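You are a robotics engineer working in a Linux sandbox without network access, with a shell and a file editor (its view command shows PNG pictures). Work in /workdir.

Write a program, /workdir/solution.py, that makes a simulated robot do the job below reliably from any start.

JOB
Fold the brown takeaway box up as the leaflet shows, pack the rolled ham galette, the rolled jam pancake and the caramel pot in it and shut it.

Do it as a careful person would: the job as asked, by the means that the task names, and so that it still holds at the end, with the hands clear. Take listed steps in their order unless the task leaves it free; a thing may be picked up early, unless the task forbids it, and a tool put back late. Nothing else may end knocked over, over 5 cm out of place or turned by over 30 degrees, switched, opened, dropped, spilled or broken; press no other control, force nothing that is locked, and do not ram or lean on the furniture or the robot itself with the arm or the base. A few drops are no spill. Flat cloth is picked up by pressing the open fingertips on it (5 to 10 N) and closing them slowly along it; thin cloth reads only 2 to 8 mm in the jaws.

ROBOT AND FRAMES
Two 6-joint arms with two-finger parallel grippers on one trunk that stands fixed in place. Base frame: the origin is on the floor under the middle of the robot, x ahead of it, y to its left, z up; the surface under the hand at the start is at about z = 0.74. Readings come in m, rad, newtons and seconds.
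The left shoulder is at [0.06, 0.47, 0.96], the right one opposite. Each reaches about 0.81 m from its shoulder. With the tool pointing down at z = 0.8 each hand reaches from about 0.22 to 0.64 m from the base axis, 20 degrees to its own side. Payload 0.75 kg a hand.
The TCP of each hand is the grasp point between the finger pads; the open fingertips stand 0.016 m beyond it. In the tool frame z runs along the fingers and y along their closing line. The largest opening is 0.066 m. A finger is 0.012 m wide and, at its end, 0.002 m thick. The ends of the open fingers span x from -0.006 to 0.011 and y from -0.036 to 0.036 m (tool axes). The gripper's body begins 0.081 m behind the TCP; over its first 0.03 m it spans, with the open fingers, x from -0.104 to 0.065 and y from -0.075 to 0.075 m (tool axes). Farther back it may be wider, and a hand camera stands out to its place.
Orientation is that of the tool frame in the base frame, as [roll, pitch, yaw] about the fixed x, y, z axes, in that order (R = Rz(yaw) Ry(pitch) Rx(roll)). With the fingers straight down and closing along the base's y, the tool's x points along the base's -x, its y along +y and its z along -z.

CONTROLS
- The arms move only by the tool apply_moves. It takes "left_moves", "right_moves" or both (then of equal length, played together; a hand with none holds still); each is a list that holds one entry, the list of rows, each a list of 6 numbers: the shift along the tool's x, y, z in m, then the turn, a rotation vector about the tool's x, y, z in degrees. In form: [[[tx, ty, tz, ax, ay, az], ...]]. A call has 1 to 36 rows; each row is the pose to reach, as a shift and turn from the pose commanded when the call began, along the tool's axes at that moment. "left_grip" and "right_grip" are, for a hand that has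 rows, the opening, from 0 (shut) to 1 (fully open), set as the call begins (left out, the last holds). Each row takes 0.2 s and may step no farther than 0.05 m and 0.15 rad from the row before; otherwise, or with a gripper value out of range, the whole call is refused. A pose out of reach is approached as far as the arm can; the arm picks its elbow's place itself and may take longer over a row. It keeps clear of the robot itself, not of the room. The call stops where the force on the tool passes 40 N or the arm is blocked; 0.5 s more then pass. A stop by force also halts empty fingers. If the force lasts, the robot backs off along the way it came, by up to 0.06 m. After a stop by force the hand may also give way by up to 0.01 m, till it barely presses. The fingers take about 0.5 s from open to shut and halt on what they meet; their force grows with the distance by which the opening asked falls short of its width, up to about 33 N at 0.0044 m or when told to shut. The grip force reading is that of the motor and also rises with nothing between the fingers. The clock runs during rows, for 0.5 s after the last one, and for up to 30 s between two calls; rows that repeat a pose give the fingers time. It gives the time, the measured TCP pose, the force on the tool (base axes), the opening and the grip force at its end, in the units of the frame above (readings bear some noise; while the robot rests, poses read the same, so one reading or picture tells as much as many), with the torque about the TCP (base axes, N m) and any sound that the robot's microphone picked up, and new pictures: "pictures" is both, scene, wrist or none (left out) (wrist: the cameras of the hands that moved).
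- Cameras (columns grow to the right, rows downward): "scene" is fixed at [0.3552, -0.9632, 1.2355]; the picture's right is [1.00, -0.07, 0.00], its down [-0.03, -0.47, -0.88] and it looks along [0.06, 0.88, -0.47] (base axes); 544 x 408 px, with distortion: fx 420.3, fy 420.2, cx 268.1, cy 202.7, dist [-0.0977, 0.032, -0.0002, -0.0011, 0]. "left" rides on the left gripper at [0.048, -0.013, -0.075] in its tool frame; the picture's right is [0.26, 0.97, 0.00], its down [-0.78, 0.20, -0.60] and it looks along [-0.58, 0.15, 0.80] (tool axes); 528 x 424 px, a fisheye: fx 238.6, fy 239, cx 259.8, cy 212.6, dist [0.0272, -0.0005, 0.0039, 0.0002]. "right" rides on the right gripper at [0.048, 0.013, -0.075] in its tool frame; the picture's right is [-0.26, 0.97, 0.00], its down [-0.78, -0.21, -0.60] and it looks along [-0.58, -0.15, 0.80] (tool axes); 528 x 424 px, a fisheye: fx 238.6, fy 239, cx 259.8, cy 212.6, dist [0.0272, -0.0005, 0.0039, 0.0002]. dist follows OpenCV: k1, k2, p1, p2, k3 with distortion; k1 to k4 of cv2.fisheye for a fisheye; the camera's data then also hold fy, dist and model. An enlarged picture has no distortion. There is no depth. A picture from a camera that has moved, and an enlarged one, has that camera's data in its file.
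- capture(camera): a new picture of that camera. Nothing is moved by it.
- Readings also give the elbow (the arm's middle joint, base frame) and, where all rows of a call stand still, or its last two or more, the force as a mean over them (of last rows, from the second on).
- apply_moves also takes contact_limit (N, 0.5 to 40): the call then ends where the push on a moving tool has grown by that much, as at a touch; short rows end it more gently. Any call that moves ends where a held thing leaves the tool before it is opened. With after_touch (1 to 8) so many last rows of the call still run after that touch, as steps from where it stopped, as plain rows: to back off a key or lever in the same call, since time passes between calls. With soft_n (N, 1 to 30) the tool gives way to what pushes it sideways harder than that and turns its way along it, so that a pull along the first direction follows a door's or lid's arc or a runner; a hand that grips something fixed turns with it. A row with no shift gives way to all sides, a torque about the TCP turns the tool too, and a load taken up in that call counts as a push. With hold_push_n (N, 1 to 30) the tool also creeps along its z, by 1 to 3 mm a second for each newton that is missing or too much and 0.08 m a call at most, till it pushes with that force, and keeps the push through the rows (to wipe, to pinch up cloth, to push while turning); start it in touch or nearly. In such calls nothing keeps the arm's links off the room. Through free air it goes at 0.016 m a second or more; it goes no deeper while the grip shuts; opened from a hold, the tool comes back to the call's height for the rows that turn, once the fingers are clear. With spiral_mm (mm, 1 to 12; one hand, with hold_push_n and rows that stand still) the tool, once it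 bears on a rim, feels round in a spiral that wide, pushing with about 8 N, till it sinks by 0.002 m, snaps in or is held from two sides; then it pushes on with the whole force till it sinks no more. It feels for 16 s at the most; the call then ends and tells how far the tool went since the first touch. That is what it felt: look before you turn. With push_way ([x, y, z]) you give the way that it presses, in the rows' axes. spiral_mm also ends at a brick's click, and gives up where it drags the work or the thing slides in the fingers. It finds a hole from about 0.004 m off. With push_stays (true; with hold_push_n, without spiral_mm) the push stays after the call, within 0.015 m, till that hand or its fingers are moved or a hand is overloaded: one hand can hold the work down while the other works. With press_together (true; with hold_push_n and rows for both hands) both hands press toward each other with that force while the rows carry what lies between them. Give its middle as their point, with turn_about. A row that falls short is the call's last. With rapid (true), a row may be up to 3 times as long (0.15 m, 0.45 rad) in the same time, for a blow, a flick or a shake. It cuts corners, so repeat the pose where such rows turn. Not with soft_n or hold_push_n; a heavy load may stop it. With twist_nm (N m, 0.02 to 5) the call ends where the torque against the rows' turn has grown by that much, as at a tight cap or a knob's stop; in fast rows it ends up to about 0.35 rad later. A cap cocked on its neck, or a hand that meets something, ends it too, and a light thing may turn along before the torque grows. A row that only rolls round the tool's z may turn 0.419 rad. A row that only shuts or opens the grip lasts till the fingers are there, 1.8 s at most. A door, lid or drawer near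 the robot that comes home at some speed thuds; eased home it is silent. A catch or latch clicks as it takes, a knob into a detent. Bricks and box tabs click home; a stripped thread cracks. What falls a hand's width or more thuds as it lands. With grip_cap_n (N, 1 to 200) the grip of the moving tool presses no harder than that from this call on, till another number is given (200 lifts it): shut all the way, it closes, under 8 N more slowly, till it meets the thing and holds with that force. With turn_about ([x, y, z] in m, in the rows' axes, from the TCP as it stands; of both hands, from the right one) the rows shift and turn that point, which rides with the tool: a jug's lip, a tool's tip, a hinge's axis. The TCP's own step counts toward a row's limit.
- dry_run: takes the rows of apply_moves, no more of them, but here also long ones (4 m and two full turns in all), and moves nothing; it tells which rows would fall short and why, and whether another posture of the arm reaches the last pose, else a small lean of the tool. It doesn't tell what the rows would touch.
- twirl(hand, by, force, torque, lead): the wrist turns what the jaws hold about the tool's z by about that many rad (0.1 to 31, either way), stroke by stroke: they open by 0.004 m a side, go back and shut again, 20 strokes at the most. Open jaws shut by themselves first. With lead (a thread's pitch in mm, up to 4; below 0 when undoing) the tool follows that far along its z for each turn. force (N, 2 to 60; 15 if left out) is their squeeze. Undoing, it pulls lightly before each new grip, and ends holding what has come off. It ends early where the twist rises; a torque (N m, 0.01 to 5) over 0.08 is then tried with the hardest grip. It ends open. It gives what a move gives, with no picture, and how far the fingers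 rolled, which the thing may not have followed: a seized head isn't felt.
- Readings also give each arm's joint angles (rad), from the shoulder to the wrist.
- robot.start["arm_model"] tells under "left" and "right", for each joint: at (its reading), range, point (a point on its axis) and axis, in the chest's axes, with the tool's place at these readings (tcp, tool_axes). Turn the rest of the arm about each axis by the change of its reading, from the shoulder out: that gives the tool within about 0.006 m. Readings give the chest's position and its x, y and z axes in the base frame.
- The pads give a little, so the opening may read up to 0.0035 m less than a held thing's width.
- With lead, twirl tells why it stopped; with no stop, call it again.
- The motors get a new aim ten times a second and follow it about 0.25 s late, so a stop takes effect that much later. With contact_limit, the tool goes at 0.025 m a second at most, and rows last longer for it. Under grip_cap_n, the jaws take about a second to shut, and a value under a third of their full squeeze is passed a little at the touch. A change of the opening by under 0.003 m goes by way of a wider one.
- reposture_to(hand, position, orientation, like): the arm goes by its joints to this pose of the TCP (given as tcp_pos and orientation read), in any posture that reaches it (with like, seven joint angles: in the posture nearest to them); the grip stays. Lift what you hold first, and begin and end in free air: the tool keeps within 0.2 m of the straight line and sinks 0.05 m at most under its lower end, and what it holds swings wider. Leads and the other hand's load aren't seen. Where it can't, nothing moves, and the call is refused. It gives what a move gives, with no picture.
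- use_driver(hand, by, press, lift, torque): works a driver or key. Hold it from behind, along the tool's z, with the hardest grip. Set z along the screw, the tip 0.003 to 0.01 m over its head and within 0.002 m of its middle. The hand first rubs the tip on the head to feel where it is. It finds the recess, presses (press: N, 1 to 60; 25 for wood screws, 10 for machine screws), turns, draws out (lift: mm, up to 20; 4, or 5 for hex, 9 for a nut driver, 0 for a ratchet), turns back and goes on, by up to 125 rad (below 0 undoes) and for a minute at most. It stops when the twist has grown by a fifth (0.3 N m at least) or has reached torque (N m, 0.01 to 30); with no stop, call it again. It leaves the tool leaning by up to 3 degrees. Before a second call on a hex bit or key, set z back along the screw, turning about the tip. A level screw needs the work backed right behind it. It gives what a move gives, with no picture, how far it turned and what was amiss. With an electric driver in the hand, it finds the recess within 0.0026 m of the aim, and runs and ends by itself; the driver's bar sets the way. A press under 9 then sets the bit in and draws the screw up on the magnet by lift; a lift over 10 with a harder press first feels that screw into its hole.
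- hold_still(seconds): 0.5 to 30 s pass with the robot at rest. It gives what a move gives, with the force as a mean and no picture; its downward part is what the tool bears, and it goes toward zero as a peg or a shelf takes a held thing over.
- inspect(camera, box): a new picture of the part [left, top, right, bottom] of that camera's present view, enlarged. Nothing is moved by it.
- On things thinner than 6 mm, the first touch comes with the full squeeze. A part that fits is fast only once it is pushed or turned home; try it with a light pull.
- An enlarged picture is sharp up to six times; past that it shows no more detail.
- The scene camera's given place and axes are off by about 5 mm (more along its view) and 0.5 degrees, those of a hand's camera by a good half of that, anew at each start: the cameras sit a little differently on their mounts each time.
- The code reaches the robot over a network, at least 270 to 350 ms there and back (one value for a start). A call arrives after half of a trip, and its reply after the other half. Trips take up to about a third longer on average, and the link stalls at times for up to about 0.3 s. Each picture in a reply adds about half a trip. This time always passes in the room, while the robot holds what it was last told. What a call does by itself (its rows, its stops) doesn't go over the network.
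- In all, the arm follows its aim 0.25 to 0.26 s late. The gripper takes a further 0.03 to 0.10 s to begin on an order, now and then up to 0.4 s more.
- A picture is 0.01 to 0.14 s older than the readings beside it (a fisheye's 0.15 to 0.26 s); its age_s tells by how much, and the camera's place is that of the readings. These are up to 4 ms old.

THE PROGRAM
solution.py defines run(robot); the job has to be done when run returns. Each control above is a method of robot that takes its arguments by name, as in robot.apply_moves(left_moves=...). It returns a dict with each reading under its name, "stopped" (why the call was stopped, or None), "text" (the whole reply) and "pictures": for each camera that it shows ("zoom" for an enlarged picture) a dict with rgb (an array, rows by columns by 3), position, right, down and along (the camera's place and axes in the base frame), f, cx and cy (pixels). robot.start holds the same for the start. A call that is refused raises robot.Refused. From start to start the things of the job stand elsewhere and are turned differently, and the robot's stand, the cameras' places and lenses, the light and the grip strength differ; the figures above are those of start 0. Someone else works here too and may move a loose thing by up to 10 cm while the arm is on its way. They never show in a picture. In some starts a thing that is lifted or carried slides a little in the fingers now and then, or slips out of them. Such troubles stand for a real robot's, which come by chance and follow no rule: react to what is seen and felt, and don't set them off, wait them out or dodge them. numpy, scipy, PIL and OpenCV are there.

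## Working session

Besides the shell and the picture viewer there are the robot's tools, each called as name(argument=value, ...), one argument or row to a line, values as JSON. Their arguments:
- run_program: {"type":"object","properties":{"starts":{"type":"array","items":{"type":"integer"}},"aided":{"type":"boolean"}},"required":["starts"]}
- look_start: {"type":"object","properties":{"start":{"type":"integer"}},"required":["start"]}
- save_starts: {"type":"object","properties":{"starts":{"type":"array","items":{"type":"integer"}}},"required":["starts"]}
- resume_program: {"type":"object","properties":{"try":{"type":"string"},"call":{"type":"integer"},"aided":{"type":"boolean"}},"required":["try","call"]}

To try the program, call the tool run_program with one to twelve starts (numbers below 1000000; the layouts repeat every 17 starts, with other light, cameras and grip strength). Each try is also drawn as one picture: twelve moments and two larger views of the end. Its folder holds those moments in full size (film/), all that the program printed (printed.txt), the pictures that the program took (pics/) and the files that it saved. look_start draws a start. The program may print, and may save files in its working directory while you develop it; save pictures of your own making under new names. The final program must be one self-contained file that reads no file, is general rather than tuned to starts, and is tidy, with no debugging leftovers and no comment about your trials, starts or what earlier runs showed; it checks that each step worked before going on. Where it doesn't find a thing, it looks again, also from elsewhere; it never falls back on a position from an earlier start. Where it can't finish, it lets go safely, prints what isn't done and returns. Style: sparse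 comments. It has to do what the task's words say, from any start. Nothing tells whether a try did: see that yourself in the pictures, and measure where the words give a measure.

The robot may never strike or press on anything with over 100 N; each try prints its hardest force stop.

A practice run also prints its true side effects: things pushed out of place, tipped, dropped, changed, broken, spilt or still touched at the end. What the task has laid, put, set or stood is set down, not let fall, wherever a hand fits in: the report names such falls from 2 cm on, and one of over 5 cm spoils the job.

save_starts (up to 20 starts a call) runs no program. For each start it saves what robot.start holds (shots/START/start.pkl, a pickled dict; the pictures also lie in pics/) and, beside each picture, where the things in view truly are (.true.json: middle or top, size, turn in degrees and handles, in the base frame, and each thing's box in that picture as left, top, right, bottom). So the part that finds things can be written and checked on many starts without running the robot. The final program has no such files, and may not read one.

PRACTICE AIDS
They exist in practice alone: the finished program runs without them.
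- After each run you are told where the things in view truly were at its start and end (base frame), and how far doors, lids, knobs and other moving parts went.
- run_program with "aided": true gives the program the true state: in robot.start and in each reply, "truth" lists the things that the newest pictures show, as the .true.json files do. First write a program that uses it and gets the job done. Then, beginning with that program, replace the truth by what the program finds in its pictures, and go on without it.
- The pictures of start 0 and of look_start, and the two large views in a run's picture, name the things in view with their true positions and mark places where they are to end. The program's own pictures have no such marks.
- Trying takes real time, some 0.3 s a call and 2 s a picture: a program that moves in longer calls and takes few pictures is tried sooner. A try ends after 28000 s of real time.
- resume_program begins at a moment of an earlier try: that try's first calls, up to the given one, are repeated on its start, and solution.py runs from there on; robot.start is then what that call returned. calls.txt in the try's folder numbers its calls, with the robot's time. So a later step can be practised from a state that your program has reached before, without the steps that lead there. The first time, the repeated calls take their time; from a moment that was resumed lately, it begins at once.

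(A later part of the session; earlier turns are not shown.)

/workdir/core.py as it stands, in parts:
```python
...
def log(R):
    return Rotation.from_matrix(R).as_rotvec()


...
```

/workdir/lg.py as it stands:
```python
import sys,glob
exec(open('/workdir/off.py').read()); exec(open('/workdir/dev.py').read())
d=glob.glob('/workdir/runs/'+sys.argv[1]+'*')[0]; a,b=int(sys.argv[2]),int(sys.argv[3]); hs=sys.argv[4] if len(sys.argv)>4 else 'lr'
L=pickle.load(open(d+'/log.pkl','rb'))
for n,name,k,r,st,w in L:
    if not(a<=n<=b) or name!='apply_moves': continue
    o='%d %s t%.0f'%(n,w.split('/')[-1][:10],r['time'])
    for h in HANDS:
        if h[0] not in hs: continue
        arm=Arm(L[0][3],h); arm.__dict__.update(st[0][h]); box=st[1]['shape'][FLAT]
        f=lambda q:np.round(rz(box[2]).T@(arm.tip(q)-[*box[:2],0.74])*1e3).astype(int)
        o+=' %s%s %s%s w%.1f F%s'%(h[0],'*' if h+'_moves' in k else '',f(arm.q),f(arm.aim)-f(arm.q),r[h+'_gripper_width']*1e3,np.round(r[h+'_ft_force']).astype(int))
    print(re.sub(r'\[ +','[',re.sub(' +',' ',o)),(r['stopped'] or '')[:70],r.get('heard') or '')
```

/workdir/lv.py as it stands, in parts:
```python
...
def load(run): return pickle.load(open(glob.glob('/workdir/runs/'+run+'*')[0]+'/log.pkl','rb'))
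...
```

```bash
cd /workdir && grep -n "def food_points" -A14 sight.py core.py watch.py; grep -n "^FOODS" *.py | head -3; tail -30 runs/096_start114/out.txt | cut -c1-220; cat dev.py; ls runs/096_start114
```

```text
sight.py:256:def food_points(name, place):
sight.py-257-    half, wide, height = FOODS[name]
sight.py-258-    grid = np.mgrid[-half:half:complex(0, half // 0.004), -wide:wide:7j, height:1].reshape(3, -1).T
sight.py-259-    if name == "pot":
sight.py-260-        grid = grid[np.hypot(grid[:, 0], grid[:, 1]) < 1.1 * wide]
sight.py-261-    return grid @ rz(place[2]).T + [*place[:2], TABLE]
sight.py-262-
sight.py-263-
sight.py-264-class Mosaic:
sight.py-265-    """The table as seen from above, blended from several views."""
sight.py-266-
sight.py-267-    def __init__(self, views, shape, low, high, lift=0.0):
sight.py-268-        self.ground = TABLE + lift
sight.py-269-        self.upturned = self.oversize = False
sight.py-270-        self.xy = np.moveaxis(np.mgrid[low[0]:high[0]:CELL, low[1]:high[1]:CELL], 0, -1)
sight.py:252:FOODS = {"galette": (0.064, 0.0215, 0.024), "pancake": (0.064, 0.0215, 0.024), "pot": (0.025, 0.025, 0.018)}
solution.py:555:FOODS = {"galette": (0.064, 0.0215, 0.024), "pancake": (0.064, 0.0215, 0.024), "pot": (0.025, 0.025, 0.018)}
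L214 I103 T77 EFn90 F90 EFp90 Sp89 @388 -73 -0 e -0 4 0.2 40 0.87 {'I': (90, 103), 'T': (12, 77)}
   >> 216 seat_front heard: click, click
L226 I85 T94 @387 -75 -0 e 1 1 -0.2  
=229 inner wall
L246 EBp90 @367 -31 -0 e 0 -1 0.2  
=246 far back ear
L257 EBn90 @367 -32 -0 e -0 -1 0.5  
=257 near back ear
=272 back wall
L291 Wp94 @366 -33 -1 e -1 -0 0.1  
=291 far wing
L311 Wn94 @389 -33 6 e -1 0 0.5  
=311 near wing
L324 K54 @369 -30 0 e -1 0 0.2  
=324 tuck
FF332-335 [-1  2  3] [0 1 2] [-2  0  0] .
D carry galette [519. 216.  93.] -> [421. -35.  91.] lean 24 off -2 cpu 29
F338 galette true [520 214 752  90   0] uv [152. 245.] err -1 0 0 True
S340 gal lift 0 seen [-1  0  0] true [-1 -1] z 12 tilt 0
S344 gal lift 14 seen [2 0 0] true [ 1 -1] z 13 tilt 1
=344 drop galette 9
=346 dropped
D carry stop test drop
FF352-355 [  7 -32  18] [0 1 2] [-2  0  0] .
F356 galette true [426 -12 781  87  25] uv [55. 17.] err 7 -31 18 False
=356 D nudge galette
L362 B32 @371 -29 1 e -1 1 0.4  
F363 galette true [425 -12 781  87  25] uv [53. 17.] err 8 3 18 False
=363 D nudge galette
EXC 364 ValueError('cannot convert float NaN to integer') ['seq:if on: b.attempt(f); b.point(name)', 'attempt:return stage()', 'fill:elif not any(map(self.pack, names)):', 'pack:if on_rim and self.nudge(name):', "nudge:s
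import pickle, copy, os, re, time, traceback
np.set_printoptions(precision=4,suppress=True,linewidth=170,legacy='1.25')
SHORT={'front wall':'F','wall top':'T','inner wall':'I','right side':'Sn','left side':'Sp','right front ear':'EFn','left front ear':'EFp','back wall':'B','right back ear':'EBn','left back ear':'EBp','lid':'L','right lid wing':'Wn','left lid wing':'Wp','lid flap':'K'}
KEY={'F':'front','T':'rim','I':'inner','B':'back','L':'lid','K':'tuck','Sn':('side',-1),'Sp':('side',1),'Wn':('wing',-1),'Wp':('wing',1),'EFn':('ear',-1,1),'EFp':('ear',1,1),'EBn':('ear',-1,-1),'EBp':('ear',1,-1)}
FOODN={'rolled ham galette':'galette','rolled jam pancake':'pancake','caramel pot':'pot'}
def angles(r):
    return {SHORT[x['name'][19:]]:round(x['now']) for x in r.get('truth') or [] if x['name'][19:] in SHORT}
def foods(r):
    return {FOODN[x['name']]:(*x['centre'],x['yaw'],x['tilt']) for x in r.get('truth') or [] if x['name'] in FOODN}
def true_box(r):
    T={x['name'][19:]:x for x in r.get('truth') or [] if x['name'].startswith('brown')}
    ref={'':(0,0),'front wall':(0,84),'right side':(-94,0),'left side':(94,0),'back wall':(0,-84)}
    ks=[k for k in ref if k in T]
    if len(ks)<2: return None
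    A=np.array([complex(*ref[k]) for k in ks])*1e-3;B=np.array([complex(*T[k]['pivot' if k else 'centre'][:2]) for k in ks])
    a=np.angle(((B-B.mean())*np.conj(A-A.mean())).sum()); c=B.mean()-A.mean()*np.exp(1j*a)
    return np.array([c.real,c.imag,a])
def where(): return '/'.join([f.name for f in traceback.extract_stack() if f.name not in('move','swing','play','run','<module>','settle','where','send','call','go','look','dry','main','rise','locate','mark','seq','<lambda>','<listcomp>','anchor','_run_code','_run_module_as_main')][-2:])
class Dev(Job):
    def __init__(s,robot):
        super().__init__(robot); s.tbox=true_box(robot.start); s.n=0; s.ang=angles(robot.start); s.tfood=foods(robot.start); s.shown={}
        s.log=[(0,'start',{},robot.start,None,None)]; s.scene=robot.start.get('pictures',{}).get('scene')
    def state(s):
        if DRY: return
        x=copy.deepcopy(({h:a.__dict__ for h,a in s.arms.items()},{k:v for k,v in s.__dict__.items() if k not in('robot','arms','log','reply','scene','views','table') and not callable(v)}))
        x[1]['table']=s.__dict__.get('table'); return x
    def call(s,name,**k):
        try: r=super().call(name,**k); s.n+=1
        except Exception as e: print('REFUSED',s.n,name,repr(e)[:200]); raise
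        b=true_box(r)
        if b is not None: s.tbox=s.map(b)
        s.ang.update(angles(r)); s.tfood.update({k:s.mapf(f) for k,f in foods(r).items()})
        s.log.append((s.n,name,k,{a:b for a,b in r.items() if a!='pictures' or name!='inspect'},s.state(),where()))
        for l in r['text'].split('\n'):
            if 'out of reach' in l or not re.match(r'(left|right|chest|time|stops so far|[0-9.]+ times|$|taken|[Aa] new|[Nn]ew pic)',l): print('   >>',s.n,where().split('/')[-1],'held' if 'held thing' in l else l[:100])
        return r
    def play(s,rows,**k):
        n=max(map(len,rows.values())); g=k.get('grip') or {}; m={}
        for i in range(n):
            Q={h:rows[h][min(i,len(rows[h])-1)][0] if h in rows else a.aim for h,a in s.arms.items()}
            Bs={h:a.balls(Q[h],max(a.width,g.get(h,0))) for h,a in s.arms.items()}
            A,B=Bs.values(); c={'arms':(np.linalg.norm(A[:,None,:3]-B[:,:3],axis=2)-A[:,None,3]-B[:,3]).min()}
            for h in rows:
                A=Bs[h]; c[h[0]+'table']=(A[42:,2]-A[42:,3]).min()-0.743
                c[h[0]+'plat']=(np.hypot(np.maximum(A[:,0]-0.18,0),np.maximum(np.abs(A[:,2]-0.80)-0.03,0))-A[:,3]).min()
                c[h[0]+'room']=s.arms[h].room(Q[h])/4
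            m={k_:min(v,m.get(k_,9)) for k_,v in c.items()}
        bad={k_:int(v*1e3) for k_,v in m.items() if v<(0.012 if 'room' not in k_ else 0.03)}
        if bad: print('  !!',s.n+1,where(),bad)
        if DRY and min(v for k_,v in m.items() if 'room' in k_)<0:
            for h in rows: print('     q',h,min((q for q,_ in rows[h]),key=s.arms[h].room).round(2)); s.arms[h].room=lambda q:1
            r=super().play(rows,**k)
            for h in rows: del s.arms[h].room
            return r
        return super().play(rows,**k)
    def move(s,paths,**k):
        if DROP and k.get('carrying') and k.get('free') and s.locked and s.current not in s.__dict__.setdefault('dropped',[]):
            s.dropped.append(s.current); path=paths['left']; n=int(np.random.default_rng(int(s.reply['time']*100)).integers(5,10)); s.point('drop %s %d'%(s.current,n))
            super().move({'left':path[:n]},**k); super().move({'left':path[n:n+1]},grip={'left':OPENING},grip_cap_n=200,wait=2); s.point('dropped')
            raise Stopped('test drop')
        return super().move(paths,**k)
    def nudge(s,name):
        s.point('D nudge '+name); return super().nudge(name)
    def right_pot(s):
        s.point('D right_pot'); super().right_pot()
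    def resume(s,d,n):
        L=pickle.load(open(f'/workdir/runs/{d}/log.pkl','rb')); e=[x for x in L if x[0]==n][-1]
        [s.arms[h].__dict__.update(e[4][0][h]) for h in HANDS]; s.__dict__.update(e[4][1]); s.log=[L[0]]; s.scene=L[0][3]['pictures']['scene']
        if DRY: s.robot.r={k:v for k,v in [x for x in L if x[0]<=n and 'time' in x[3]][-1][3].items() if k!='truth'}
        s.anchor()
    def mark(s,tag,h=None,pt=TIP,at=(0,0,60),rad=0.17):
        if MARK is True or any(m in where() for m in MARK): s.zoom(at,rad,tag=(tag,s.reply[h+'_gripper_width']) if h else tag,h=h,pt=pt)
    def point(s,tag=''):
        s.log.append((s.n,'point',{},{k:v for k,v in s.reply.items() if k!='pictures'},s.state(),tag)); print('=%d'%s.n,tag)
    def save(s): pickle.dump(s.log,open('log.pkl','wb'))
    def tip(s,h,pt=TIP):
        p,R=s.arms[h].pose(); return np.round(rz(s.tbox[2]).T@(p+R@pt-[*s.tbox[:2],0.74])*1e3,1)
    def changed(s):
        o={k:v for k,v in s.ang.items() if abs(v-s.shown.get(k,0))>2}; s.shown.update(o); return ' '.join('%s%d'%kv for kv in o.items())
    def zoom(s,uvz=(0,0,30),rad=0.2,tag='',h=None,pt=TIP):
        if DRY: return
        c=s.scene; d=s.at(uvz,np.eye(3),np.zeros(3))[0]-c['position']; z=d@c['along']
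        u=d@c['right']/z*c['f']+c['cx']; v=d@c['down']/z*c['f']+c['cy']; k=rad/z*c['f']
        r=s.call('inspect',camera='scene',box=[int(max(0,u-k)),int(max(0,v-k*.75)),int(min(544,u+k)),int(min(408,v+k*.75))])
        im=r['pictures']['zoom']['rgb'][:,:,::-1].copy(); cv2.putText(im,str(tag),(3,35),0,0.6,(0,255,0),2); cv2.imwrite('z%03d.png'%s.n,im)
        print('#%d'%s.n,tag,s.changed(),'box',np.round(s.tbox*[1e3,1e3,57.3],1),*((s.tip(h,pt),s.reply[h+'_ft_force']) if h else ()))
    def survey(s):
        v=s.calibration_views() if DRY else super().survey()
        s.gauge()
        for x in v if not DRY else (): x.p,x.R=x.place()
        return v
    def locate(s,*outcomes):
        if DRY:
            for k,a in (outcomes or [{}])[0].items(): s.shape[SLOT[k]]=a
            return
        before=s.shape.copy(); f=None
        try: f=super().locate(*outcomes)
        finally:
            s.log.append((s.n,'locate',dict(hands=HANDS,bent=outcomes,before=before,tbox=s.tbox,ang=dict(s.ang)),{k:v for k,v in s.reply.items() if k!='pictures'},s.state(),where()))
            e=rz(-s.tbox[2])@(s.box-s.tbox)*[1e3,1e3,57.3]; now={**angles(s.log[-3][3]),**angles(s.log[-2][3])}
            off={k:(round(s.shape[SLOT[KEY[k]]]),a) for k,a in now.items() if abs(s.shape[SLOT[KEY[k]]]-a)>(12 if k[0] in 'EIT' else 7)}
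            ch=s.changed()
            if ch or off or not f or f.share<0.85 or np.abs(e*[1,1,2.5]).max()>2: print('L%d'%s.n,ch,'@%d %d %.0f'%tuple(s.tbox*[1e3,1e3,57.3]),'e %.0f %.0f %.1f'%tuple(e),'%d %.2f'%(f.hit.sum(),f.share) if f and f.share<0.9 else '' if f else 'LOST',off or '')
        return f
    def width(s,h):
        if not DRY: return super().width(h)
        w=where()
        return 0.046 if '_ear' in w and 'fold' not in w and 'front' not in w and 'back' not in w else 0.045 if 'carry' in w else 0.0084 if h=='left' else 0.002
    def holds(s,h):
        return super().holds(h) and (not DRY or any(f.name=='take_flap' for f in traceback.extract_stack()) or s.arms[h].tip(s.arms[h].aim)[2]<0.77 and np.abs(s.local(s.arms[h].tip(s.arms[h].aim))).max()>70)
    def find_food(s,names,views=()):
        if not DRY:
            n=s.n; r=super().find_food(names,views); print('FF%d-%d'%(n,s.n),*[(aligned(k,f,[0,0,rad(s.tfood[k][3])])*[1e3,1e3,57.3]-np.array(s.tfood[k])[[0,1,3]]*[1e3,1e3,1]).round().astype(int) for k,f in s.food.items()],'.'); return r
        if s.food: return
        s.food={k:np.array([f[0],f[1],rad(f[3])]) for k,f in s.tfood.items()}
        class M:
            xy=np.moveaxis(np.mgrid[0.16:0.8:CELL,-0.3:0.56:CELL],0,-1)
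            def bare(f): return M.xy[...,1]<s.tbox[1]+0.5
        return M
    def look_again(s,name,*hands):
        if DRY: return True
        r=super().look_again(name,*hands); t=s.tfood[name]; e=s.food[name]-[t[0],t[1],rad(t[3])]
        print('F%d'%s.n,name,'true',np.round(np.array(t)*[1e3,1e3,1e3,1,1]).astype(int),'uv',np.round(rz(-s.tbox[2])[:2,:2]@(t[:2]-s.tbox[:2])*1e3),'err %d %d %d'%(e[0]*1e3,e[1]*1e3,np.degrees(wrap(e[2],np.pi))*(name!='pot')),r); return r
    def carry(s,name,turn,hold,end,height,tilt):
        print('D carry',name,np.round(s.food[name]*[1e3,1e3,57.3]),'->',np.round(end*[1e3,1e3,57.3]),'lean %d off %d'%(np.degrees(np.arccos(-hold[1][2,2])),(hold[0]+hold[1]@TIP)[0]*1e3),'cpu %d'%time.process_time())
        s.current=name; super().carry(name,turn,hold,end,height,tilt)
    def spot(s,name,place,lift=0.0):
        if DRY: return place
        seen=super().spot(name,place,lift); t=s.tfood[name]; B=rz(-place[2])
        if 'look_again' not in where(): print('S%d'%s.n,name[:3],'lift %d'%(lift*1e3),'seen',None if seen is None else (B@(seen-place)*[1e3,1e3,57]).round().astype(int),'true',(B[:2,:2]@(t[:2]-place[:2])*1e3).round().astype(int),'z %.0f tilt %d'%((t[2]-TABLE-lift)*1e3,t[4]))
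        return seen
    def rake(s,name):
        print('D rake',name); r=super().rake(name)
        if DRY:
            p=s.food[name]; home=(s.arms['left'].shoulder-[*p[:2],0])@rz(p[2]); s.food[name]=p+rz(p[2])@V*np.sign(home[1])*0.012+UP*0.5*np.sign(home[0]*home[1])
        return r
    def sweep_blank(s,goal):
        print('D sweep',s.box); super().sweep_blank(goal)
        if DRY: s.box=s.box+goal*0.5
    def gauge(s):
        """maps the truth into the calibrated frame (diagnostics only)"""
        if DRY or 'G' in s.__dict__: return
        print('gauge',*np.round((s.tbox-s.box)*[1e3,1e3,57.3],1)); s.G=s.tbox,s.box; s.tbox=s.box; s.tfood={k:s.mapf(f) for k,f in s.tfood.items()}
    def map(s,p):
        if 'G' not in s.__dict__: return np.array(p)
        t,c=s.G; return rz(c[2]-t[2])@(np.array(p)-t)+c
    def mapf(s,f):
        p=s.map([f[0],f[1],rad(f[3])]); return p[0],p[1],f[2],np.degrees(p[2]),f[4]
MARK=();HELP=True;DROP=False
DRY=bool(os.environ.get('DRY'))
class Fake:
    def __init__(s,n):
        import json
        s.start=pickle.load(open(f'/workdir/shots/{n}/start.pkl','rb')); s.r=dict(s.start)
        s.start['truth']=sum((json.load(open(f'/workdir/shots/{n}/pics/000_{c}.true.json'))['things'] for c in('scene','left','right')),[])
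    def __getattr__(s,name):
        def f(**k):
            s.r=dict(s.r,stopped=None,text='time'); s.r['time']+=1+0.2*max(len(k.get(h+'_moves',[[]])[0]) for h in HANDS)
            for h,a in s.b.arms.items():
                p,R=a.chain(a.aim)[:2]; s.r[h+'_tcp_pos']=p; s.r[h+'_orientation']=Rotation.from_matrix(R).as_euler('xyz'); s.r[h+'_gripper_width']=0.045 if k.get('grip_cap_n')==12 else a.width; s.r[h+'_ft_force']=s.r[h+'_ft_torque']=[0,0,0]
            return s.r
        return f
NAMES='set up,far side,near side,far front ear,near front ear,front wall,inner wall,far back ear,near back ear,back wall,far wing,near wing,tuck,fill,close'.split(',')
def seq(b,first='set up',last=''):
    on=False
    for name,(_,f) in zip(NAMES,b.stages()):
        on|=name==first
        if on: b.attempt(f); b.point(name)
        if name==last: break
def dry():
    global search,View
    View=lambda *a: None
    for n in eval(os.environ['DRY']):
        print('D start',n); r=Fake(n); r.b=b=Dev(r)
        search=lambda *a: np.r_[b.tbox[:2],TABLE,0,0,b.tbox[2],np.zeros(14)]
        go(b); print('D time',round(r.r['time']))
def run(robot):
    b=Dev(robot)
    import contextlib
    with open('out.txt','w',buffering=1) as f, contextlib.redirect_stdout(f):
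        try: go(b)
        except Exception as e: print('EXC',b.n,repr(e),[f.name+':'+f.line[:60] for f in traceback.extract_tb(e.__traceback__) if f.name not in('run','move','play','call','_answer','go','send')])
        finally: b.save()
def capsize(b):
    m=b.mark; b.mark=lambda tag,h=None,*a,**k: m(tag,h,at=b.local(b.arms['left'].tip()),rad=0.07)
    b.upturned=False
    def reach(*a):
        r=Dev.reach_for(b,*a); b.upturned=True; return r
    b.reach_for=reach; b.right_pot(); del b.reach_for; print('D upturned',b.upturned)
calls.txt
film
film.png
log.pkl
out.txt
pics
printed.txt
solution.py
```

```bash
cd /workdir && cat core.py watch.py
```

```text
import re
from contextlib import suppress
from itertools import count, islice, product

import cv2
import numpy as np
from scipy.optimize import least_squares
from scipy.spatial import KDTree
from scipy.spatial.transform import Rotation

HANDS = ("left", "right")
UP = np.array([0.0, 0.0, 1.0])
OPENING = 0.066
TIP = np.array([0.0025, 0.0, 0.016])
STIFFNESS = np.array([350.0, 250.0, 250.0, 80.0, 110.0, 30.0])


class Failed(Exception):
    pass


class Stopped(Failed):
    pass


def unit(v):
    v = np.asarray(v, float)
    return v / np.linalg.norm(v)


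def rot(v):
    return cv2.Rodrigues(np.asarray(v, float))[0]


def log(R):
    return Rotation.from_matrix(R).as_rotvec()


def rx(a):
    c, s = np.cos(a), np.sin(a)
    return np.array([[1, 0, 0], [0, c, -s], [0, s, c]])


def ry(a):
    c, s = np.cos(a), np.sin(a)
    return np.array([[c, 0, s], [0, 1, 0], [-s, 0, c]])


def rz(a):
    c, s = np.cos(a), np.sin(a)
    return np.array([[c, -s, 0], [s, c, 0], [0, 0, 1]])


def frame(z, y):
    z = unit(z)
    y = unit(y - z * (z @ y))
    return np.column_stack([np.cross(y, z), y, z])


def read_pose(reply, hand):
    R = Rotation.from_euler("xyz", reply[hand + "_orientation"]).as_matrix()
    return np.array(reply[hand + "_tcp_pos"], float), R


def hand_balls():
    """Spheres (tool frame) that cover the gripper's body, its cameras and the wrist."""
    balls = [(x, y, -93, 14) for x in (-8, 8) for y in range(-63, 64, 18)]
    balls += [(0, 0, z, 36) for z in range(-125, -215, -25)]
    balls += [(50, y, -82, 18) for y in (-12, 12)]
    balls += [(x, y, -115, 22) for x in (-45, -68, -90) for y in (-6, 6)]
    return np.array(balls) / 1000


def finger_balls():
    """Spheres that cover the finger on the tool's +y, from its pad outward."""
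    balls = []
    for back in (6, 14, 24, 36, 50, 66, 82):
        r = min(1.5 + 0.47 * back, 26) / 2
        half = min(5.5 + 0.34 * back, 27)
        balls += [(x + 2.5 * (back < 40), r, 16 - back, r) for x in (r - half, 0, half - r)]
    return np.array(balls) / 1000


BODY, FINGER = hand_balls(), finger_balls()


class Arm:
    """Kinematics, calibration and servo state of one arm."""

    def __init__(self, start, hand):
        model = start["arm_model"][hand]
        P = np.array(model["point"])
        self.hand = hand
        self.shoulder = P[1] + np.round(start["chest position"], 3)
        self.upper = np.linalg.norm(P[3] - P[1])
        self.fore = np.linalg.norm(P[5] - P[3])
        self.tool = np.linalg.norm(model["tcp"] - P[5])
        out = unit((P[5] - P[1]) * [1, 1, 0])
        self.limits = np.delete(model["range"], 2, 0)
        self.bend = np.arctan2((P[3] - P[1]) @ out, (P[3] - P[1])[2]) - model["at"][1]
        # joint zeros (6), camera mount (6), arm base (6)
        self.cal = np.zeros(18)
        self.bias = np.zeros(6)
        self.grey = None
        self.width = start[hand + "_gripper_width"]
        self.q = self.ik(*read_pose(start, hand))
        self.stay()

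    def stay(self):
        self.aim, self.way = self.q, np.zeros(6)
        self.order(self.q, np.zeros(3))

    def chain(self, q):
        A = rz(q[0])
        elbow = self.shoulder + A @ ry(q[1] + self.bend)[:, 2] * self.upper
        F = A @ ry(q[1] + q[2])
        wrist = elbow + F[:, 2] * self.fore
        R = F @ rz(q[3]) @ ry(q[4]) @ rz(q[5])
        return wrist + R[:, 2] * self.tool, R, elbow, wrist

    def ik(self, p, R):
        a, b = self.upper, self.fore
        d = p - R[:, 2] * self.tool - self.shoulder
        drop = np.arccos(d[2] / np.linalg.norm(d))
        L = min(np.linalg.norm(d), a + b - 1e-5)
        upper = drop - np.arccos((a * a + L * L - b * b) / (2 * a * L))
        fore = drop + np.arccos((b * b + L * L - a * a) / (2 * b * L))
        waist = np.arctan2(d[1], d[0])
        M = (rz(waist) @ ry(fore)).T @ R
        return np.array([waist, upper - self.bend, fore - upper + self.bend, np.arctan2(M[1, 2], M[0, 2]),
                         np.arccos(np.clip(M[2, 2], -1, 1)), np.arctan2(M[2, 1], -M[2, 0])])

    def pose(self, q=None, cal=None):
        """Where the TCP truly is at these joint readings."""
        cal = self.cal if cal is None else cal
        p, R = self.chain((self.q if q is None else q) + cal[:6])[:2]
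        B = rot(cal[12:15])
        return B @ (p - self.shoulder) + self.shoulder + cal[15:], B @ R

    def tip(self, q=None):
        p, R = self.pose(q)
        return p + R @ TIP

    def solve(self, p, R):
        B = rot(self.cal[12:15]).T
        return self.ik(B @ (p - self.shoulder - self.cal[15:]) + self.shoulder, B @ R) - self.cal[:6]

    def balls(self, q, width):
        p, R = self.pose(q)
        finger = FINGER + [0, width / 2, 0, 0]
        hand = np.vstack([finger, finger * [1, -1, 1, 1], BODY])
        hand[:, :3] = hand[:, :3] @ R.T + p
        elbow, wrist = self.chain(q + self.cal[:6])[2:]
        return np.vstack([hand, np.column_stack([np.linspace(elbow, wrist, 9), np.full(9, 0.036)])])

    def room(self, q):
        """Least distance of the joints from their limits and from the stretched elbow."""
        return min((q - self.limits[:, 0]).min(), (self.limits[:, 1] - q).min(), q[2] - self.bend - 0.2)

    def lead(self, q, way):
        """How far the command has to run ahead of the joints against friction, sag and the push."""
        p, R, elbow, wrist = self.chain(q)
        out = rz(q[0])[:, 0]
        e, w, t = ((x - self.shoulder) @ out for x in (elbow, wrist, wrist + 0.07 * R[:, 2]))
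        load = 9.8 * np.array([0, 0.91 * e + 0.375 * w + 0.75 * t, 0.375 * (w - e) + 0.75 * (t - e), 0, 0, 0])
        friction = np.array([2, 4.2 + 1.45 * load[1], 7.3, 3.5, 3.5, 3.5])
        side = rz(q[0])[:, 1]
        F = rz(q[0]) @ ry(q[1] + q[2])
        axes = np.array([UP, side, side, F[:, 2], F @ rz(q[3])[:, 1], R[:, 2]])
        levers = p + R @ TIP - np.array([self.shoulder, self.shoulder, elbow, wrist, wrist, wrist])
        give = np.cross(axes, levers) @ self.push / STIFFNESS
        return 1e-3 * (friction * way - 2.8 * load) + self.bias + give

    def order(self, q, push):
        self.way = np.clip(self.way + (q - self.aim) / 0.0015, -1, 1)
        self.aim, self.push = q, push
        self.cmd = self.chain(q + self.lead(q, self.way))[:2]
        return self.cmd


class Hands:
    """Moves both arms along paths of true poses."""

    def __init__(self, robot):
        self.robot = robot
        self.arms = {h: Arm(robot.start, h) for h in HANDS}
        self.reply = robot.start
        self.clicks = 0

    def call(self, name, **args):
        reply = getattr(self.robot, name)(**args)
        self.clicks += str(reply.get("heard")).count("click")
        if "left_tcp_pos" in reply:
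            self.reply = reply
            for hand, arm in self.arms.items():
                arm.q = arm.ik(*read_pose(reply, hand))
        return reply

    def anchor(self):
        """Rows are relative to the robot's last command; at the start and after a stop this makes that command known."""
        for hand, arm in self.arms.items():
            angles = Rotation.from_matrix(arm.cmd[1]).as_euler("xyz")
            try:
                for _ in range(3):
                    if not self.call("reposture_to", hand=hand, position=arm.cmd[0].tolist(), orientation=angles.tolist(),
                                     like=self.reply[hand + "_joint angles"])["stopped"]:
                        break
            except self.robot.Refused:
                arm.cmd = read_pose(self.reply, hand)

    def halt(self, hands, why):
        for h in hands:
            self.arms[h].stay()
        self.anchor()
        raise Stopped(why)

    def move(self, paths, step=0.02, turn=0.1, **args):
        """Straight lines through (position, axes[, push]); the hands pass their n-th poses together."""
        paths = {h: p if isinstance(p, list) else [p] for h, p in paths.items()}
        at = {h: (*a.pose(a.aim), a.push) for h, a in self.arms.items()}
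        rows = {h: [] for h in paths}
        for i in range(max(map(len, paths.values()))):
            to = {h: (*p[min(i, len(p) - 1)], np.zeros(3))[:3] for h, p in paths.items()}
            legs = {h: (to[h][0] - at[h][0], log(at[h][1].T @ to[h][1]), to[h][2] - at[h][2]) for h in paths}
            n = max((np.linalg.norm(leg, axis=1) / [step, turn, 6.0]).max() for leg in legs.values())
            n = max(1, int(np.ceil(n - 1e-6)))
            for h, (d, w, df) in legs.items():
                p, R, f = at[h]
                rows[h] += [(self.arms[h].solve(p + d * t, R @ rot(w * t)), f + df * t) for t in np.arange(1, n + 1) / n]
            at = to
        return self.play(rows, **args)

    def swing(self, goals, **args):
        """Straight lines of the fingertips through free air; the wrist turns by its joints."""
        ends = {h: self.arms[h].solve(*g[:2]) for h, g in goals.items()}
        tips = {h: (self.arms[h].tip(self.arms[h].aim), g[0] + g[1] @ TIP) for h, g in goals.items()}
        n = 2 + int(max(max(np.abs(ends[h] - self.arms[h].aim)[[0, 3, 4, 5]].sum() / 0.12,
                            np.linalg.norm(tips[h][1] - tips[h][0]) / 0.03) for h in goals))
        rows = {h: [] for h in goals}
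        for h, (a, b) in tips.items():
            arm = self.arms[h]
            for t in np.append(np.arange(1, n) / n, [1 - 0.3 / n, 1]):
                R = arm.pose(arm.aim + (ends[h] - arm.aim) * t)[1]
                rows[h].append((arm.solve(a + (b - a) * t - R @ TIP, R), np.zeros(3)))
        return self.play(rows, free=True, **args)

    def play(self, rows, wait=0, free=False, grip=None, **args):
        length = max(map(len, rows.values())) + wait
        rows = {h: r + [r[-1]] * (length - len(r)) for h, r in rows.items()}
        for h, r in rows.items():
            if min(self.arms[h].room(q) for q, _ in r) < 0:
                raise Stopped(f"the {h} arm does not reach that far")
        begin = {h: self.arms[h].cmd for h in rows}
        orders = {h: [] for h in rows}
        for i in range(length):
            legs = {}
            for h in rows:
                p0, R0 = self.arms[h].cmd
                p, R = self.arms[h].order(*rows[h][i])
                legs[h] = p0, R0, p - p0, log(R0.T @ R)
            n = 1 + int(max((np.linalg.norm(leg[2:], axis=1) / [0.048, 0.145]).max() for leg in legs.values()))
            for h, (p0, R0, d, w) in legs.items():
                orders[h] += [(p0 + d * t, R0 @ rot(w * t)) for t in np.arange(1, n + 1) / n]
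        for h, width in (grip or {}).items():
            self.arms[h].width = width
            args[h + "_grip"] = float(np.clip(width / OPENING, 0, 1))
        reply = self.send(begin, orders, **args)
        if free:
            for h in rows:
                arm = self.arms[h]
                if np.linalg.norm(arm.tip() - arm.tip(arm.aim)) > 0.018:
                    self.halt(rows, f"something is in the {h} hand's way")
                arm.bias += 0.6 * np.clip(arm.aim - arm.q, -0.012, 0.012)
        return reply

    def send(self, begin, orders, carrying=False, pictures=None, **args):
        """Card that leaves the fingers while it is folded is no reason to stop, unless it was being carried."""
        for calls in count():
            request = dict(args)
            left = max(map(len, orders.values()))
            if pictures and left <= 36:
                request["pictures"] = pictures
            for h, (p0, R0) in begin.items():
                request[h + "_moves"] = [[np.append(R0.T @ (p - p0), np.degrees(log(R0.T @ R))).tolist()
                                          for p, R in orders[h][:36]]]
            reply = self.call("apply_moves", **request)
            stop, done = reply["stopped"], min(left, 36)
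            if "out of reach" in reply["text"] or stop and ("held thing" not in stop or carrying or calls > 12):
                self.halt(orders, stop or "a pose was out of reach")
            if stop and (row := re.search(r"row (\d+)", stop)):
                done = max(int(row[1]) - 1, 1)
            for h in orders:
                self.arms[h].cmd = orders[h][done - 1]
            if stop:
                self.anchor()
                done -= 1
            if done == left:
                return reply
            begin = {h: self.arms[h].cmd for h in orders}
            orders = {h: rows[done:] for h, rows in orders.items()}

    def width(self, hand):
        return self.reply[hand + "_gripper_width"]


def tool(jaws, lean_u=0.0, lean_v=0.0):
    """Fingers down and closing along the bearing `jaws`; the wrist leans toward +u and +v (degrees)."""
    upright = frame(-UP, rz(rad(jaws))[:, 0])
    a, b = ry(rad(lean_u)), rx(-rad(lean_v))
    return (a @ b if abs(upright[0, 1]) > 0.7 else b @ a) @ upright


def finger(R, toward, width=OPENING):
    """The fingertip that lies on the given side, in the tool frame."""
    return TIP + [0, np.sign(R[:, 1] @ toward) * width / 2, 0]


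def along_chain(start, way, lengths, angles):
    """End point and outward normal of panels that hinge one on the other."""
    p, total = np.array(start, float), 0.0
    for length, angle in zip(lengths, angles):
        total += rad(angle)
        p = p + length * (way * np.cos(total) + UP * np.sin(total))
    return p, way * np.sin(total) - UP * np.cos(total)


# Jaw bearing, leans (degrees), shift and height (mm) of the left and the right hand for each calibration picture.
POSTURES = [
    ((90, 10, 0, -30, 0, 210), (90, 10, 0, -30, 0, 210)),
    ((150, 0, 0, -10, 20, 190), (90, 0, 35, -50, -80, 110)),
    ((110, -15, 30, -50, -20, 110), (60, -15, 0, -40, -30, 130)),
    ((90, 10, 62, -50, -30, 120), (90, 10, -55, -50, 20, 120)),
    ((45, 15, 20, -30, 0, 140), (135, -15, -20, -30, 0, 140)),
    ((0, 0, 38, 20, -40, 90), (180, 0, -28, 0, 20, 90)),
    ((0, -25, 5, 20, 20, 130), (180, 30, 0, -40, -20, 100)),
    ((0, 10, -15, -30, 110, 170), (180, -30, 0, 30, -20, 100)),
    ((-50, 0, 10, 0, 40, 150), (225, 0, -10, 10, -20, 140)),
    ((-90, -20, 20, 50, 20, 160), (270, 0, -45, 30, 0, 110)),
]


class Watcher(Hands):
    """Keeps track of the box."""

    def __init__(self, robot):
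        super().__init__(robot)
        self.shape = np.zeros(5 + len(PANELS))
        self.locked = []
        self.food = {}

    @property
    def box(self):
        return self.shape[FLAT]

    @box.setter
    def box(self, place):
        self.shape[FLAT] = place

    def at(self, uvz, R, point=TIP, push=(0, 0, 0)):
        """The tool pose that puts a point of the tool at a place of the box frame (mm)."""
        B = rz(self.box[2])
        return np.array([*self.box[:2], TABLE]) + B @ uvz / 1000 - B @ R @ point, B @ R, B @ np.array(push, float)

    def local(self, points):
        return 1000 * (points - self.shape[:3]) @ rz(self.box[2])

    def near(self, place, tolerance):
        return np.linalg.norm((self.box - place) * [1, 1, 0.15]) < tolerance

    def rise(self, hand, height, **args):
        arm = self.arms[hand]
        p, R = arm.pose(arm.aim)
        self.move({hand: (p + UP * max(TABLE + height / 1000 - arm.tip(arm.aim)[2], 0), R)}, **args)

    def look(self, hand):
        picture = self.call("capture", camera=hand)["pictures"]
        return View(dict(self.reply, pictures=picture), hand, self.arms)

    def calibration_views(self):
        views, places = [], {"left": (0.36, 0.12), "right": (0.36, -0.22)}
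        for postures in POSTURES:
            goals = {}
            for h, posture in zip(HANDS, postures):
                R = tool(*posture[:3])
                goals[h] = np.add([*places[h], TABLE], np.divide(posture[3:], 1000)) - R @ TIP, R
            reply = self.swing(goals, grip=dict.fromkeys(HANDS, OPENING), wait=1, pictures="wrist")
            views += [View(reply, h, self.arms) for h in HANDS]
            if len(views) == 2:
                self.shape[:6] = 0.39, -0.15, TABLE, 0, 0, 0
                self.shape = search(views, self.shape, 0.18, 0.21, 72)
                x, y = np.clip(self.box[:2], [0.34, -0.13], [0.39, -0.05])
                places = {"left": (x, y + 0.17), "right": (x, y - 0.16)}
        return views

    def survey(self):
        """Finds the flat blank and calibrates both arms on it."""
        sigma = np.append(np.repeat([0.03, 0.1], 3), np.zeros(len(PANELS) - 1))
        for _ in range(3):
            views = self.calibration_views()
            for again in (False, True):
                guesses = [self.shape if again else search([view], self.shape, 0.06, 0.06, 12) for view in views]
                pairs = [(view, Fit([view], guess, sigma)) for view, guess in zip(views, guesses)]
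                pairs = [(view, fit) for view, fit in pairs if fit.share > 0.75 and fit.hit.sum() > 45]
                if len(pairs) < 8:
                    break
                self.shape, misfit = calibrate(self.arms, *zip(*pairs))
                print("D", self.box, misfit.round(1), [f.hit.sum() for _, f in pairs])
                for view in views:
                    view.p, view.R = view.place()
                agree = [view.arm.hand for (view, _), m in zip(pairs, misfit) if m < 4]
                if again and min(map(agree.count, HANDS)) >= 6:
                    return views
        raise Failed("the flat box was not found")

    def rough_fit(self, views, guess, unsure, loose):
        """Slides and bends the shape, one number at a time, to where it covers most card."""
        def score(s):
            return coverage(views, s) - 6 * np.abs(s - guess)[6:].sum()

        bends = [(SLOT[name], np.arange(0, 121, 8) - guess[SLOT[name]]) for name in unsure]
        slides = [(0, np.arange(-3, 4) * 0.005), (1, np.arange(-3, 4) * 0.005), (5, np.arange(-3, 4) * 0.035)]
        sways = [(6 + i, np.arange(-3, 4) * 4) for i in np.flatnonzero(loose)]
        shape = guess
        for i, steps in bends + slides + sways + slides:
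            shape = max((shape + step * np.eye(len(shape))[i] for step in [0, *steps]), key=score)
        return shape

    def locate(self, *outcomes):
        """Measures the box anew; each outcome gives likely angles of the panels that were just worked on."""
        views, fits = [self.look(h) for h in HANDS], []
        for view, (name, place) in product(views, self.food.items()):
            view.hide(np.vstack([food_points(name, place) - z * UP for z in (0, FOODS[name][2])]))
        u, _, z = self.local(self.arms["right"].tip())
        square = self.locked + [("side", np.sign(u))] * bool(self.holds("right") and z < 30)
        options = [(bent, ()) for bent in outcomes or [{}]]
        options += [(bent, bent) for bent in outcomes if bent and sum(map(bool, outcomes)) == 1]
        for reach in (0, 0.12):
            for bent, unsure in options:
                guess, known = self.shape.copy(), {**bent, **dict.fromkeys(square, 90)}
                guess[[SLOT[name] for name in known]] = list(known.values())
                loose = [guess[SLOT["back" if n == "lid" else n]] > 5 and n not in square for n in list(PANELS)[1:]]
                sigma = np.append([0.01, 0.01, 0.0007, 0.003, 0.003, 0.05], np.where(loose, 8, 0.7))
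                if reach:
                    guess = search(views, guess, reach, reach, 30)
                fits.append(Fit(views, self.rough_fit(views, guess, unsure, loose), sigma, (0.002, 0.002, 0.001)))
            fit = max(fits, key=lambda fit: fit.merit)
            if fit.share > 0.75 or any(map(self.holds, HANDS)):
                break
        if fit.share < 0.5:
            raise Stopped("the box is not seen")
        self.shape = fit.shape
        self.shape[2:5] = TABLE, 0, 0
        return fit

    def angle(self, *name):
        return self.shape[SLOT[name if len(name) > 1 else name[0]]]

    def lid_angle(self):
        return self.angle("back") + 0.72 * self.angle("lid")

    def hover(self, hand, pose, width):
        """Goes to a pose above the box, and follows the box if it was moved meanwhile."""
        for _ in range(3):
            before = self.box
            self.swing({hand: pose()}, grip={hand: width}, grip_cap_n=200, wait=1)
            self.locate()
            if self.near(before, 0.006):
                return

    def holds(self, hand):
        return self.arms[hand].width == 0 and self.width(hand) > 0.0008

    def stand_by(self, *hands, height=0):
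        """Takes the hands up and back to where their cameras overlook the box."""
        x, y = np.clip(self.box[:2], [0.33, -0.16], [0.42, 0])
        raised = np.interp(self.lid_angle(), [5, 10, 40, 80], [0, 100, 100, 170])
        places = {"left": ((0, 170, 130 + height), tool(0, 0, 12)),
                  "right": ((0, -170 - 0.3 * raised, 130 + max(raised, height)), tool(180, 0, -10))}
        for h in hands:
            self.rise(h, 75)
        goals = {h: (np.divide(p, 1000) + [x, y, TABLE] - R @ TIP, R) for h, (p, R) in places.items() if h in hands}
        self.swing(goals, grip=dict.fromkeys(hands, OPENING), grip_cap_n=200, wait=1)

    def review(self, *outcomes):
        for height in (0, 90, 40):
            try:
                self.stand_by(*(h for h in HANDS if not self.holds(h)), height=height)
                return self.locate(*outcomes)
            except Stopped:
                self.withdraw()
        raise Failed("the box is not seen")

    def let_go(self, hand, width):
        self.move({hand: self.arms[hand].pose()})
        self.move({hand: self.arms[hand].pose()}, grip={hand: width}, grip_cap_n=200, wait=2)
        self.rise(hand, 75)

    def withdraw(self):
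        """Frees both hands, the upper one first, wherever they were stopped."""
        for h, arm in sorted(self.arms.items(), key=lambda item: -item[1].tip()[2]):
            p, R = arm.pose()
            for back in (0, 0.04, 0.09):
                width = min(self.width(h) + 0.01, OPENING)
                with suppress(Stopped):
                    self.move({h: (p - back * R[:, 2], R)}, grip={h: width}, grip_cap_n=200, wait=1)
```

```bash
cd /workdir && sed -n '/=.* tuck/,$p' runs/096_start105/out.txt | cut -c1-170 | head -70; cat runs/096_start113/printed.txt | cut -c1-400 | head -20
```

```text
=366 tuck
FF374-381 [-4 -3  1] [0 0 1] [-3 -1  0] .
D carry galette [437. 118.   0.] -> [420. -33.  91.] lean 24 off -2 cpu 35
F385 galette true [ 441  121  752 -181    0] uv [ 73. 150.] err 3 -1 0 True
S387 gal lift 0 seen [ 3 -1 -3] true [-3  1] z 12 tilt 0
S391 gal lift 14 seen [-4 -1  0] true [ 4 -4] z 12 tilt 0
=391 drop galette 7
=393 dropped
D carry stop test drop
F399 galette true [456  50 752 175   0] uv [ 79. 108.] err 2 -2 1 False
D carry galette [459.  47. 177.] -> [420. -33.  91.] lean 24 off 12 cpu 36
F402 galette true [456  50 752 175   0] uv [ 78. 108.] err 3 -1 1 True
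S404 gal lift 0 seen [-2 -2  3] true [ 4 -2] z 12 tilt 0
S408 gal lift 14 seen None true [ 5 -9] z 11 tilt 0
L411 B45 T88 I91 @349 4 -88 e 35 18 88.3 LOST {'B': (27, 45)}
D carry stop the box is not seen
F417 galette true [470 -42 752  95   0] uv [ 35. 142.] err 0 -4 -2 False
D carry galette [471. -46.  93.] -> [420. -33.  91.] lean 40 off -4 cpu 37
F420 galette true [470 -42 752  95   0] uv [ 35. 142.] err -2 -1 0 True
S422 gal lift 0 seen [-1 -1  0] true [ 1 -2] z 12 tilt 0
S426 gal lift 14 seen [2 6 0] true [3 2] z 8 tilt 1
L429 B54 I94 @319 -5 -91 e -9 25 89.7 149 0.52 {'B': (42, 54), 'Wp': (102, 93)}
S430 gal lift 70 seen [ 3  5 -1] true [3 2] z 8 tilt 10
   >> 431 carry held
D carry stop stopped in row 12 (left hand): the held thing left the tool; the commanded pose is now the measured one
FF439-456 [ 13 -36   1] [0 0 1] [-3 -1  0] .
F458 galette true [461 -46 764  95  90] uv [-4. 61.] err 12 -35 0 False
L461 B33 T85 @400 -55 -85 e -63 -51 84.4 LOST {'B': (42, 33), 'L': (17, 1), 'Wp': (102, 93)}
D stage stop the box is not seen
L470  @400 -55 -85 e -10 -50 89.9 144 0.52 {'B': (50, 33), 'L': (19, 1)}
L473  @400 -55 -85 e -10 -50 89.9 LOST {'B': (50, 33), 'L': (19, 1)}
D stage stop the box is not seen
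L482  @400 -55 -85 e -10 -51 90.0 99 0.55 {'B': (52, 33), 'L': (23, 1)}
D stage stop the front wall was missed
  !! 487 attempt/withdraw {'rroom': -11}
L492  @400 -56 -85 e -10 -49 89.9 105 0.55 {'B': (53, 33), 'L': (23, 1)}
EXC 494 Stopped('the front wall was missed') ['seq:if on: b.attempt(f); b.point(name)', 'attempt:stage()', 'fill:self.take_stock()', 'take_stock:self.hold_front(*PACKING)
```

```bash
cd /workdir && python3 lg.py 096_start105 387 391 l | cut -c1-170; python3 lg.py 096_start105 403 411 l | cut -c1-170; grep -n "def card_points" -A14 sight.py; grep -n "def box_points" -A10 sight.py; cat runs/096_start113/printed.txt | head; ls runs/096_start113
```

```text
388 carry t860 l* [81 150 6][-1 -1 0] w66.1 F[0 1 4]  
389 carry t863 l* [80 150 5][0 -1 1] w42.6 F[0 0 5]  
390 carry t865 l* [79 151 19][1 -2 1] w42.6 F[7 -8 -8]  
403 reach_for t888 l* [78 76 33][2 1 1] w65.8 F[1 -2 5]  
405 carry t891 l* [78 80 4][2 -3 2] w65.8 F[-5 6 4]  
406 carry t897 l* [79 80 3][1 -3 3] w51.9 F[-7 9 3]  
407 carry t899 l* [77 81 16][3 -4 4] w52.2 F[10 -11 -9]  
409 carry t905 l* [51 9 79][-1 0 -3] w53.1 F[-8 9 1]  
204:def card_points(shape):
205-    """Points spread over the panels."""
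206-    grid = np.mgrid[-140:141:14.0, -332:200:14].reshape(2, -1).T
207-    return np.array([R[:, :2] @ g / 1000 + p for name, (R, p) in panel_frames(shape).items() for g in grid
208-                     if cv2.pointPolygonTest(np.float32(PANELS[name][3]), g, False) > 0])
209-
210-
211-def search(views, guess, dx, dy, turn):
212-    """The place within these bounds of the guess where the box covers most card and least lies round it."""
213-    inside = card_points(np.append(np.zeros(6), guess[6:]))
214-    grid = np.mgrid[-0.2:0.2:0.016, -0.4:0.26:0.016, 0:1].reshape(3, -1).T
215-    gap = np.linalg.norm(grid[:, None, :2] - inside[:, :2], axis=2).min(1)
216-    points = np.vstack([inside, grid[(gap > 0.018) & (gap < 0.042)]])
217-    signs = np.where(np.arange(len(points)) < len(inside), 1, -1)
218-    shifts = np.mgrid[-dx:dx + 1e-6:0.015, -dy:dy + 1e-6:0.015, 0:1].reshape(3, -1).T + guess[:3]
63:def box_points(shape):
64-    return np.concatenate([BORDERS[name][0] @ R.T + p for name, (R, p) in panel_frames(shape).items()])
65-
66-
67-def sample(image, uv):
68-    flat = np.resize(uv.astype(np.float32), (uv.size // 2048 + 1, 1024, 2))
69-    values = cv2.remap(image, flat, None, cv2.INTER_LINEAR)
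70-    return values.reshape(-1, *image.shape[2:])[:uv.size // 2].reshape(uv.shape[:-1] + image.shape[2:])
71-
72-
73-class View:
calls.txt
film
film.png
log.pkl
out.txt
pics
printed.txt
solution.py
```

```bash
cd /workdir && cat > /tmp/w.py <<'E'
import pickle,glob,numpy as np,sys
sys.path.insert(0,'/workdir')
W=[]
for f in sorted(glob.glob('runs/0[789]*/log.pkl')):
    try: L=pickle.load(open(f,'rb'))
    except Exception as e: continue
    for i,x in enumerate(L):
        if x[1]=='apply_moves' and x[2].get('grip_cap_n')==12 and 'carry' in (x[5] or ''):
            ws=[y[3]['left_gripper_width'] for y in L[i:i+12] if y[1]=='apply_moves' and 'carry' in (y[5] or '') and y[4][0]['left']['width']==0]
            W.append((round(max(ws)*1e3,1),f[5:-8],x[0]))
w=np.array([a[0] for a in W]); print(len(w)); print(np.histogram(w,np.arange(36,60,1.0))[0]); print([a for a in W if 44<a[0]<48.5 or a[0]>50.5 or a[0]<40])
E
python3 /tmp/w.py; grep -n "DROP\|def sub" sub.py; cat sub.py
```

```text
277
[  0   4   7   3   0   1 158   1   2   2  21  35  25  16   0   0   0   1
   0   0   0   0   0]
[(46.9, '071_start19', 22), (47.4, '071_start27', 36), (46.9, '074_start19', 22), (47.3, '074_start19', 348), (47.4, '074_start27', 36), (47.7, '074_start30', 36), (47.7, '074_start30', 358), (0.0, '074_start31', 22), (46.6, '074_start31', 38), (47.0, '074_start31', 357), (47.5, '074_start33', 48), (46.8, '074_start33', 369), (46.6, '074_start35', 22), (47.4, '074_start45', 49), (47.4, '074_start45', 373), (46.4, '075_start51', 35), (48.1, '075_start51', 357), (46.6, '075_start54', 49), (47.1, '075_start55', 22), (47.5, '075_start55', 352), (47.3, '075_start59', 36), (47.2, '075_start63', 35), (47.0, '075_start65', 35), (47.0, '075_start65', 45), (46.6, '076_start54', 49), (44.2, '076_start57',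 334), (46.4, '076_start57', 357), (46.6, '076_start57', 370), (46.7, '076_start57', 383), (46.7, '076_start57', 396), (46.6, '076_start57', 409), (47.0, '076_start57', 422), (46.9, '076_start57', 435), (46.6, '076_start57', 448), (46.7, '076_start57', 461), (46.6, '076_start57', 474), (46.7, '076_start68', 35), (47.6, '076_start68', 373), (47.3, '076_start70', 33), (47.9, '076_start70', 380), (46.4, '076_start71', 48), (47.2, '076_start72', 22), (47.4, '076_start79', 377), (46.9, '077_start57', 373), (47.0, '079_start57', 421), (47.0, '083_start40123', 62), (46.4, '089_start57', 435), (47.0, '092_start102', 39), (47.3, '092_start103', 23), (47.6, '092_start103', 431), (47.0, '092_start104', 23), (47.7, '092_start104', 430), (47.1, '092_start106', 30), (38.9, '092_start107', 382), (38.9, '092_start107', 401), (38.7, '092_start107', 420), (48.3, '092_start109', 472), (47.0, '092_start110', 40), (48.2, '092_start111', 426), (48.4, '095_start110', 425), (47.6, '096_start105', 90), (53.1, '096_start105', 406), (37.8, '096_start108', 402), (38.2, '096_start108', 417), (38.5, '096_start108', 432), (45.9, '096_start108', 479), (47.4, '096_start112', 40), (45.8, '096_start112', 481), (47.3, '096_start113', 56), (37.8, '096_start113', 378), (47.3, '096_start114', 39), (47.3, '096_start115', 40), (39.1, '096_start115', 397), (39.1, '096_start115', 412), (39.4, '096_start115', 427), (37.8, '096_start116', 389), (37.8, '096_start116', 404), (38.1, '096_start116', 419), (38.3, '096_start117', 419), (44.5, '096_start117', 437)]
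1:def sub(f,a,b):
def sub(f,a,b):
    s=open(f).read(); assert s.count(a)==1,(f,a,s.count(a)); open(f,'w').write(s.replace(a,b))
```

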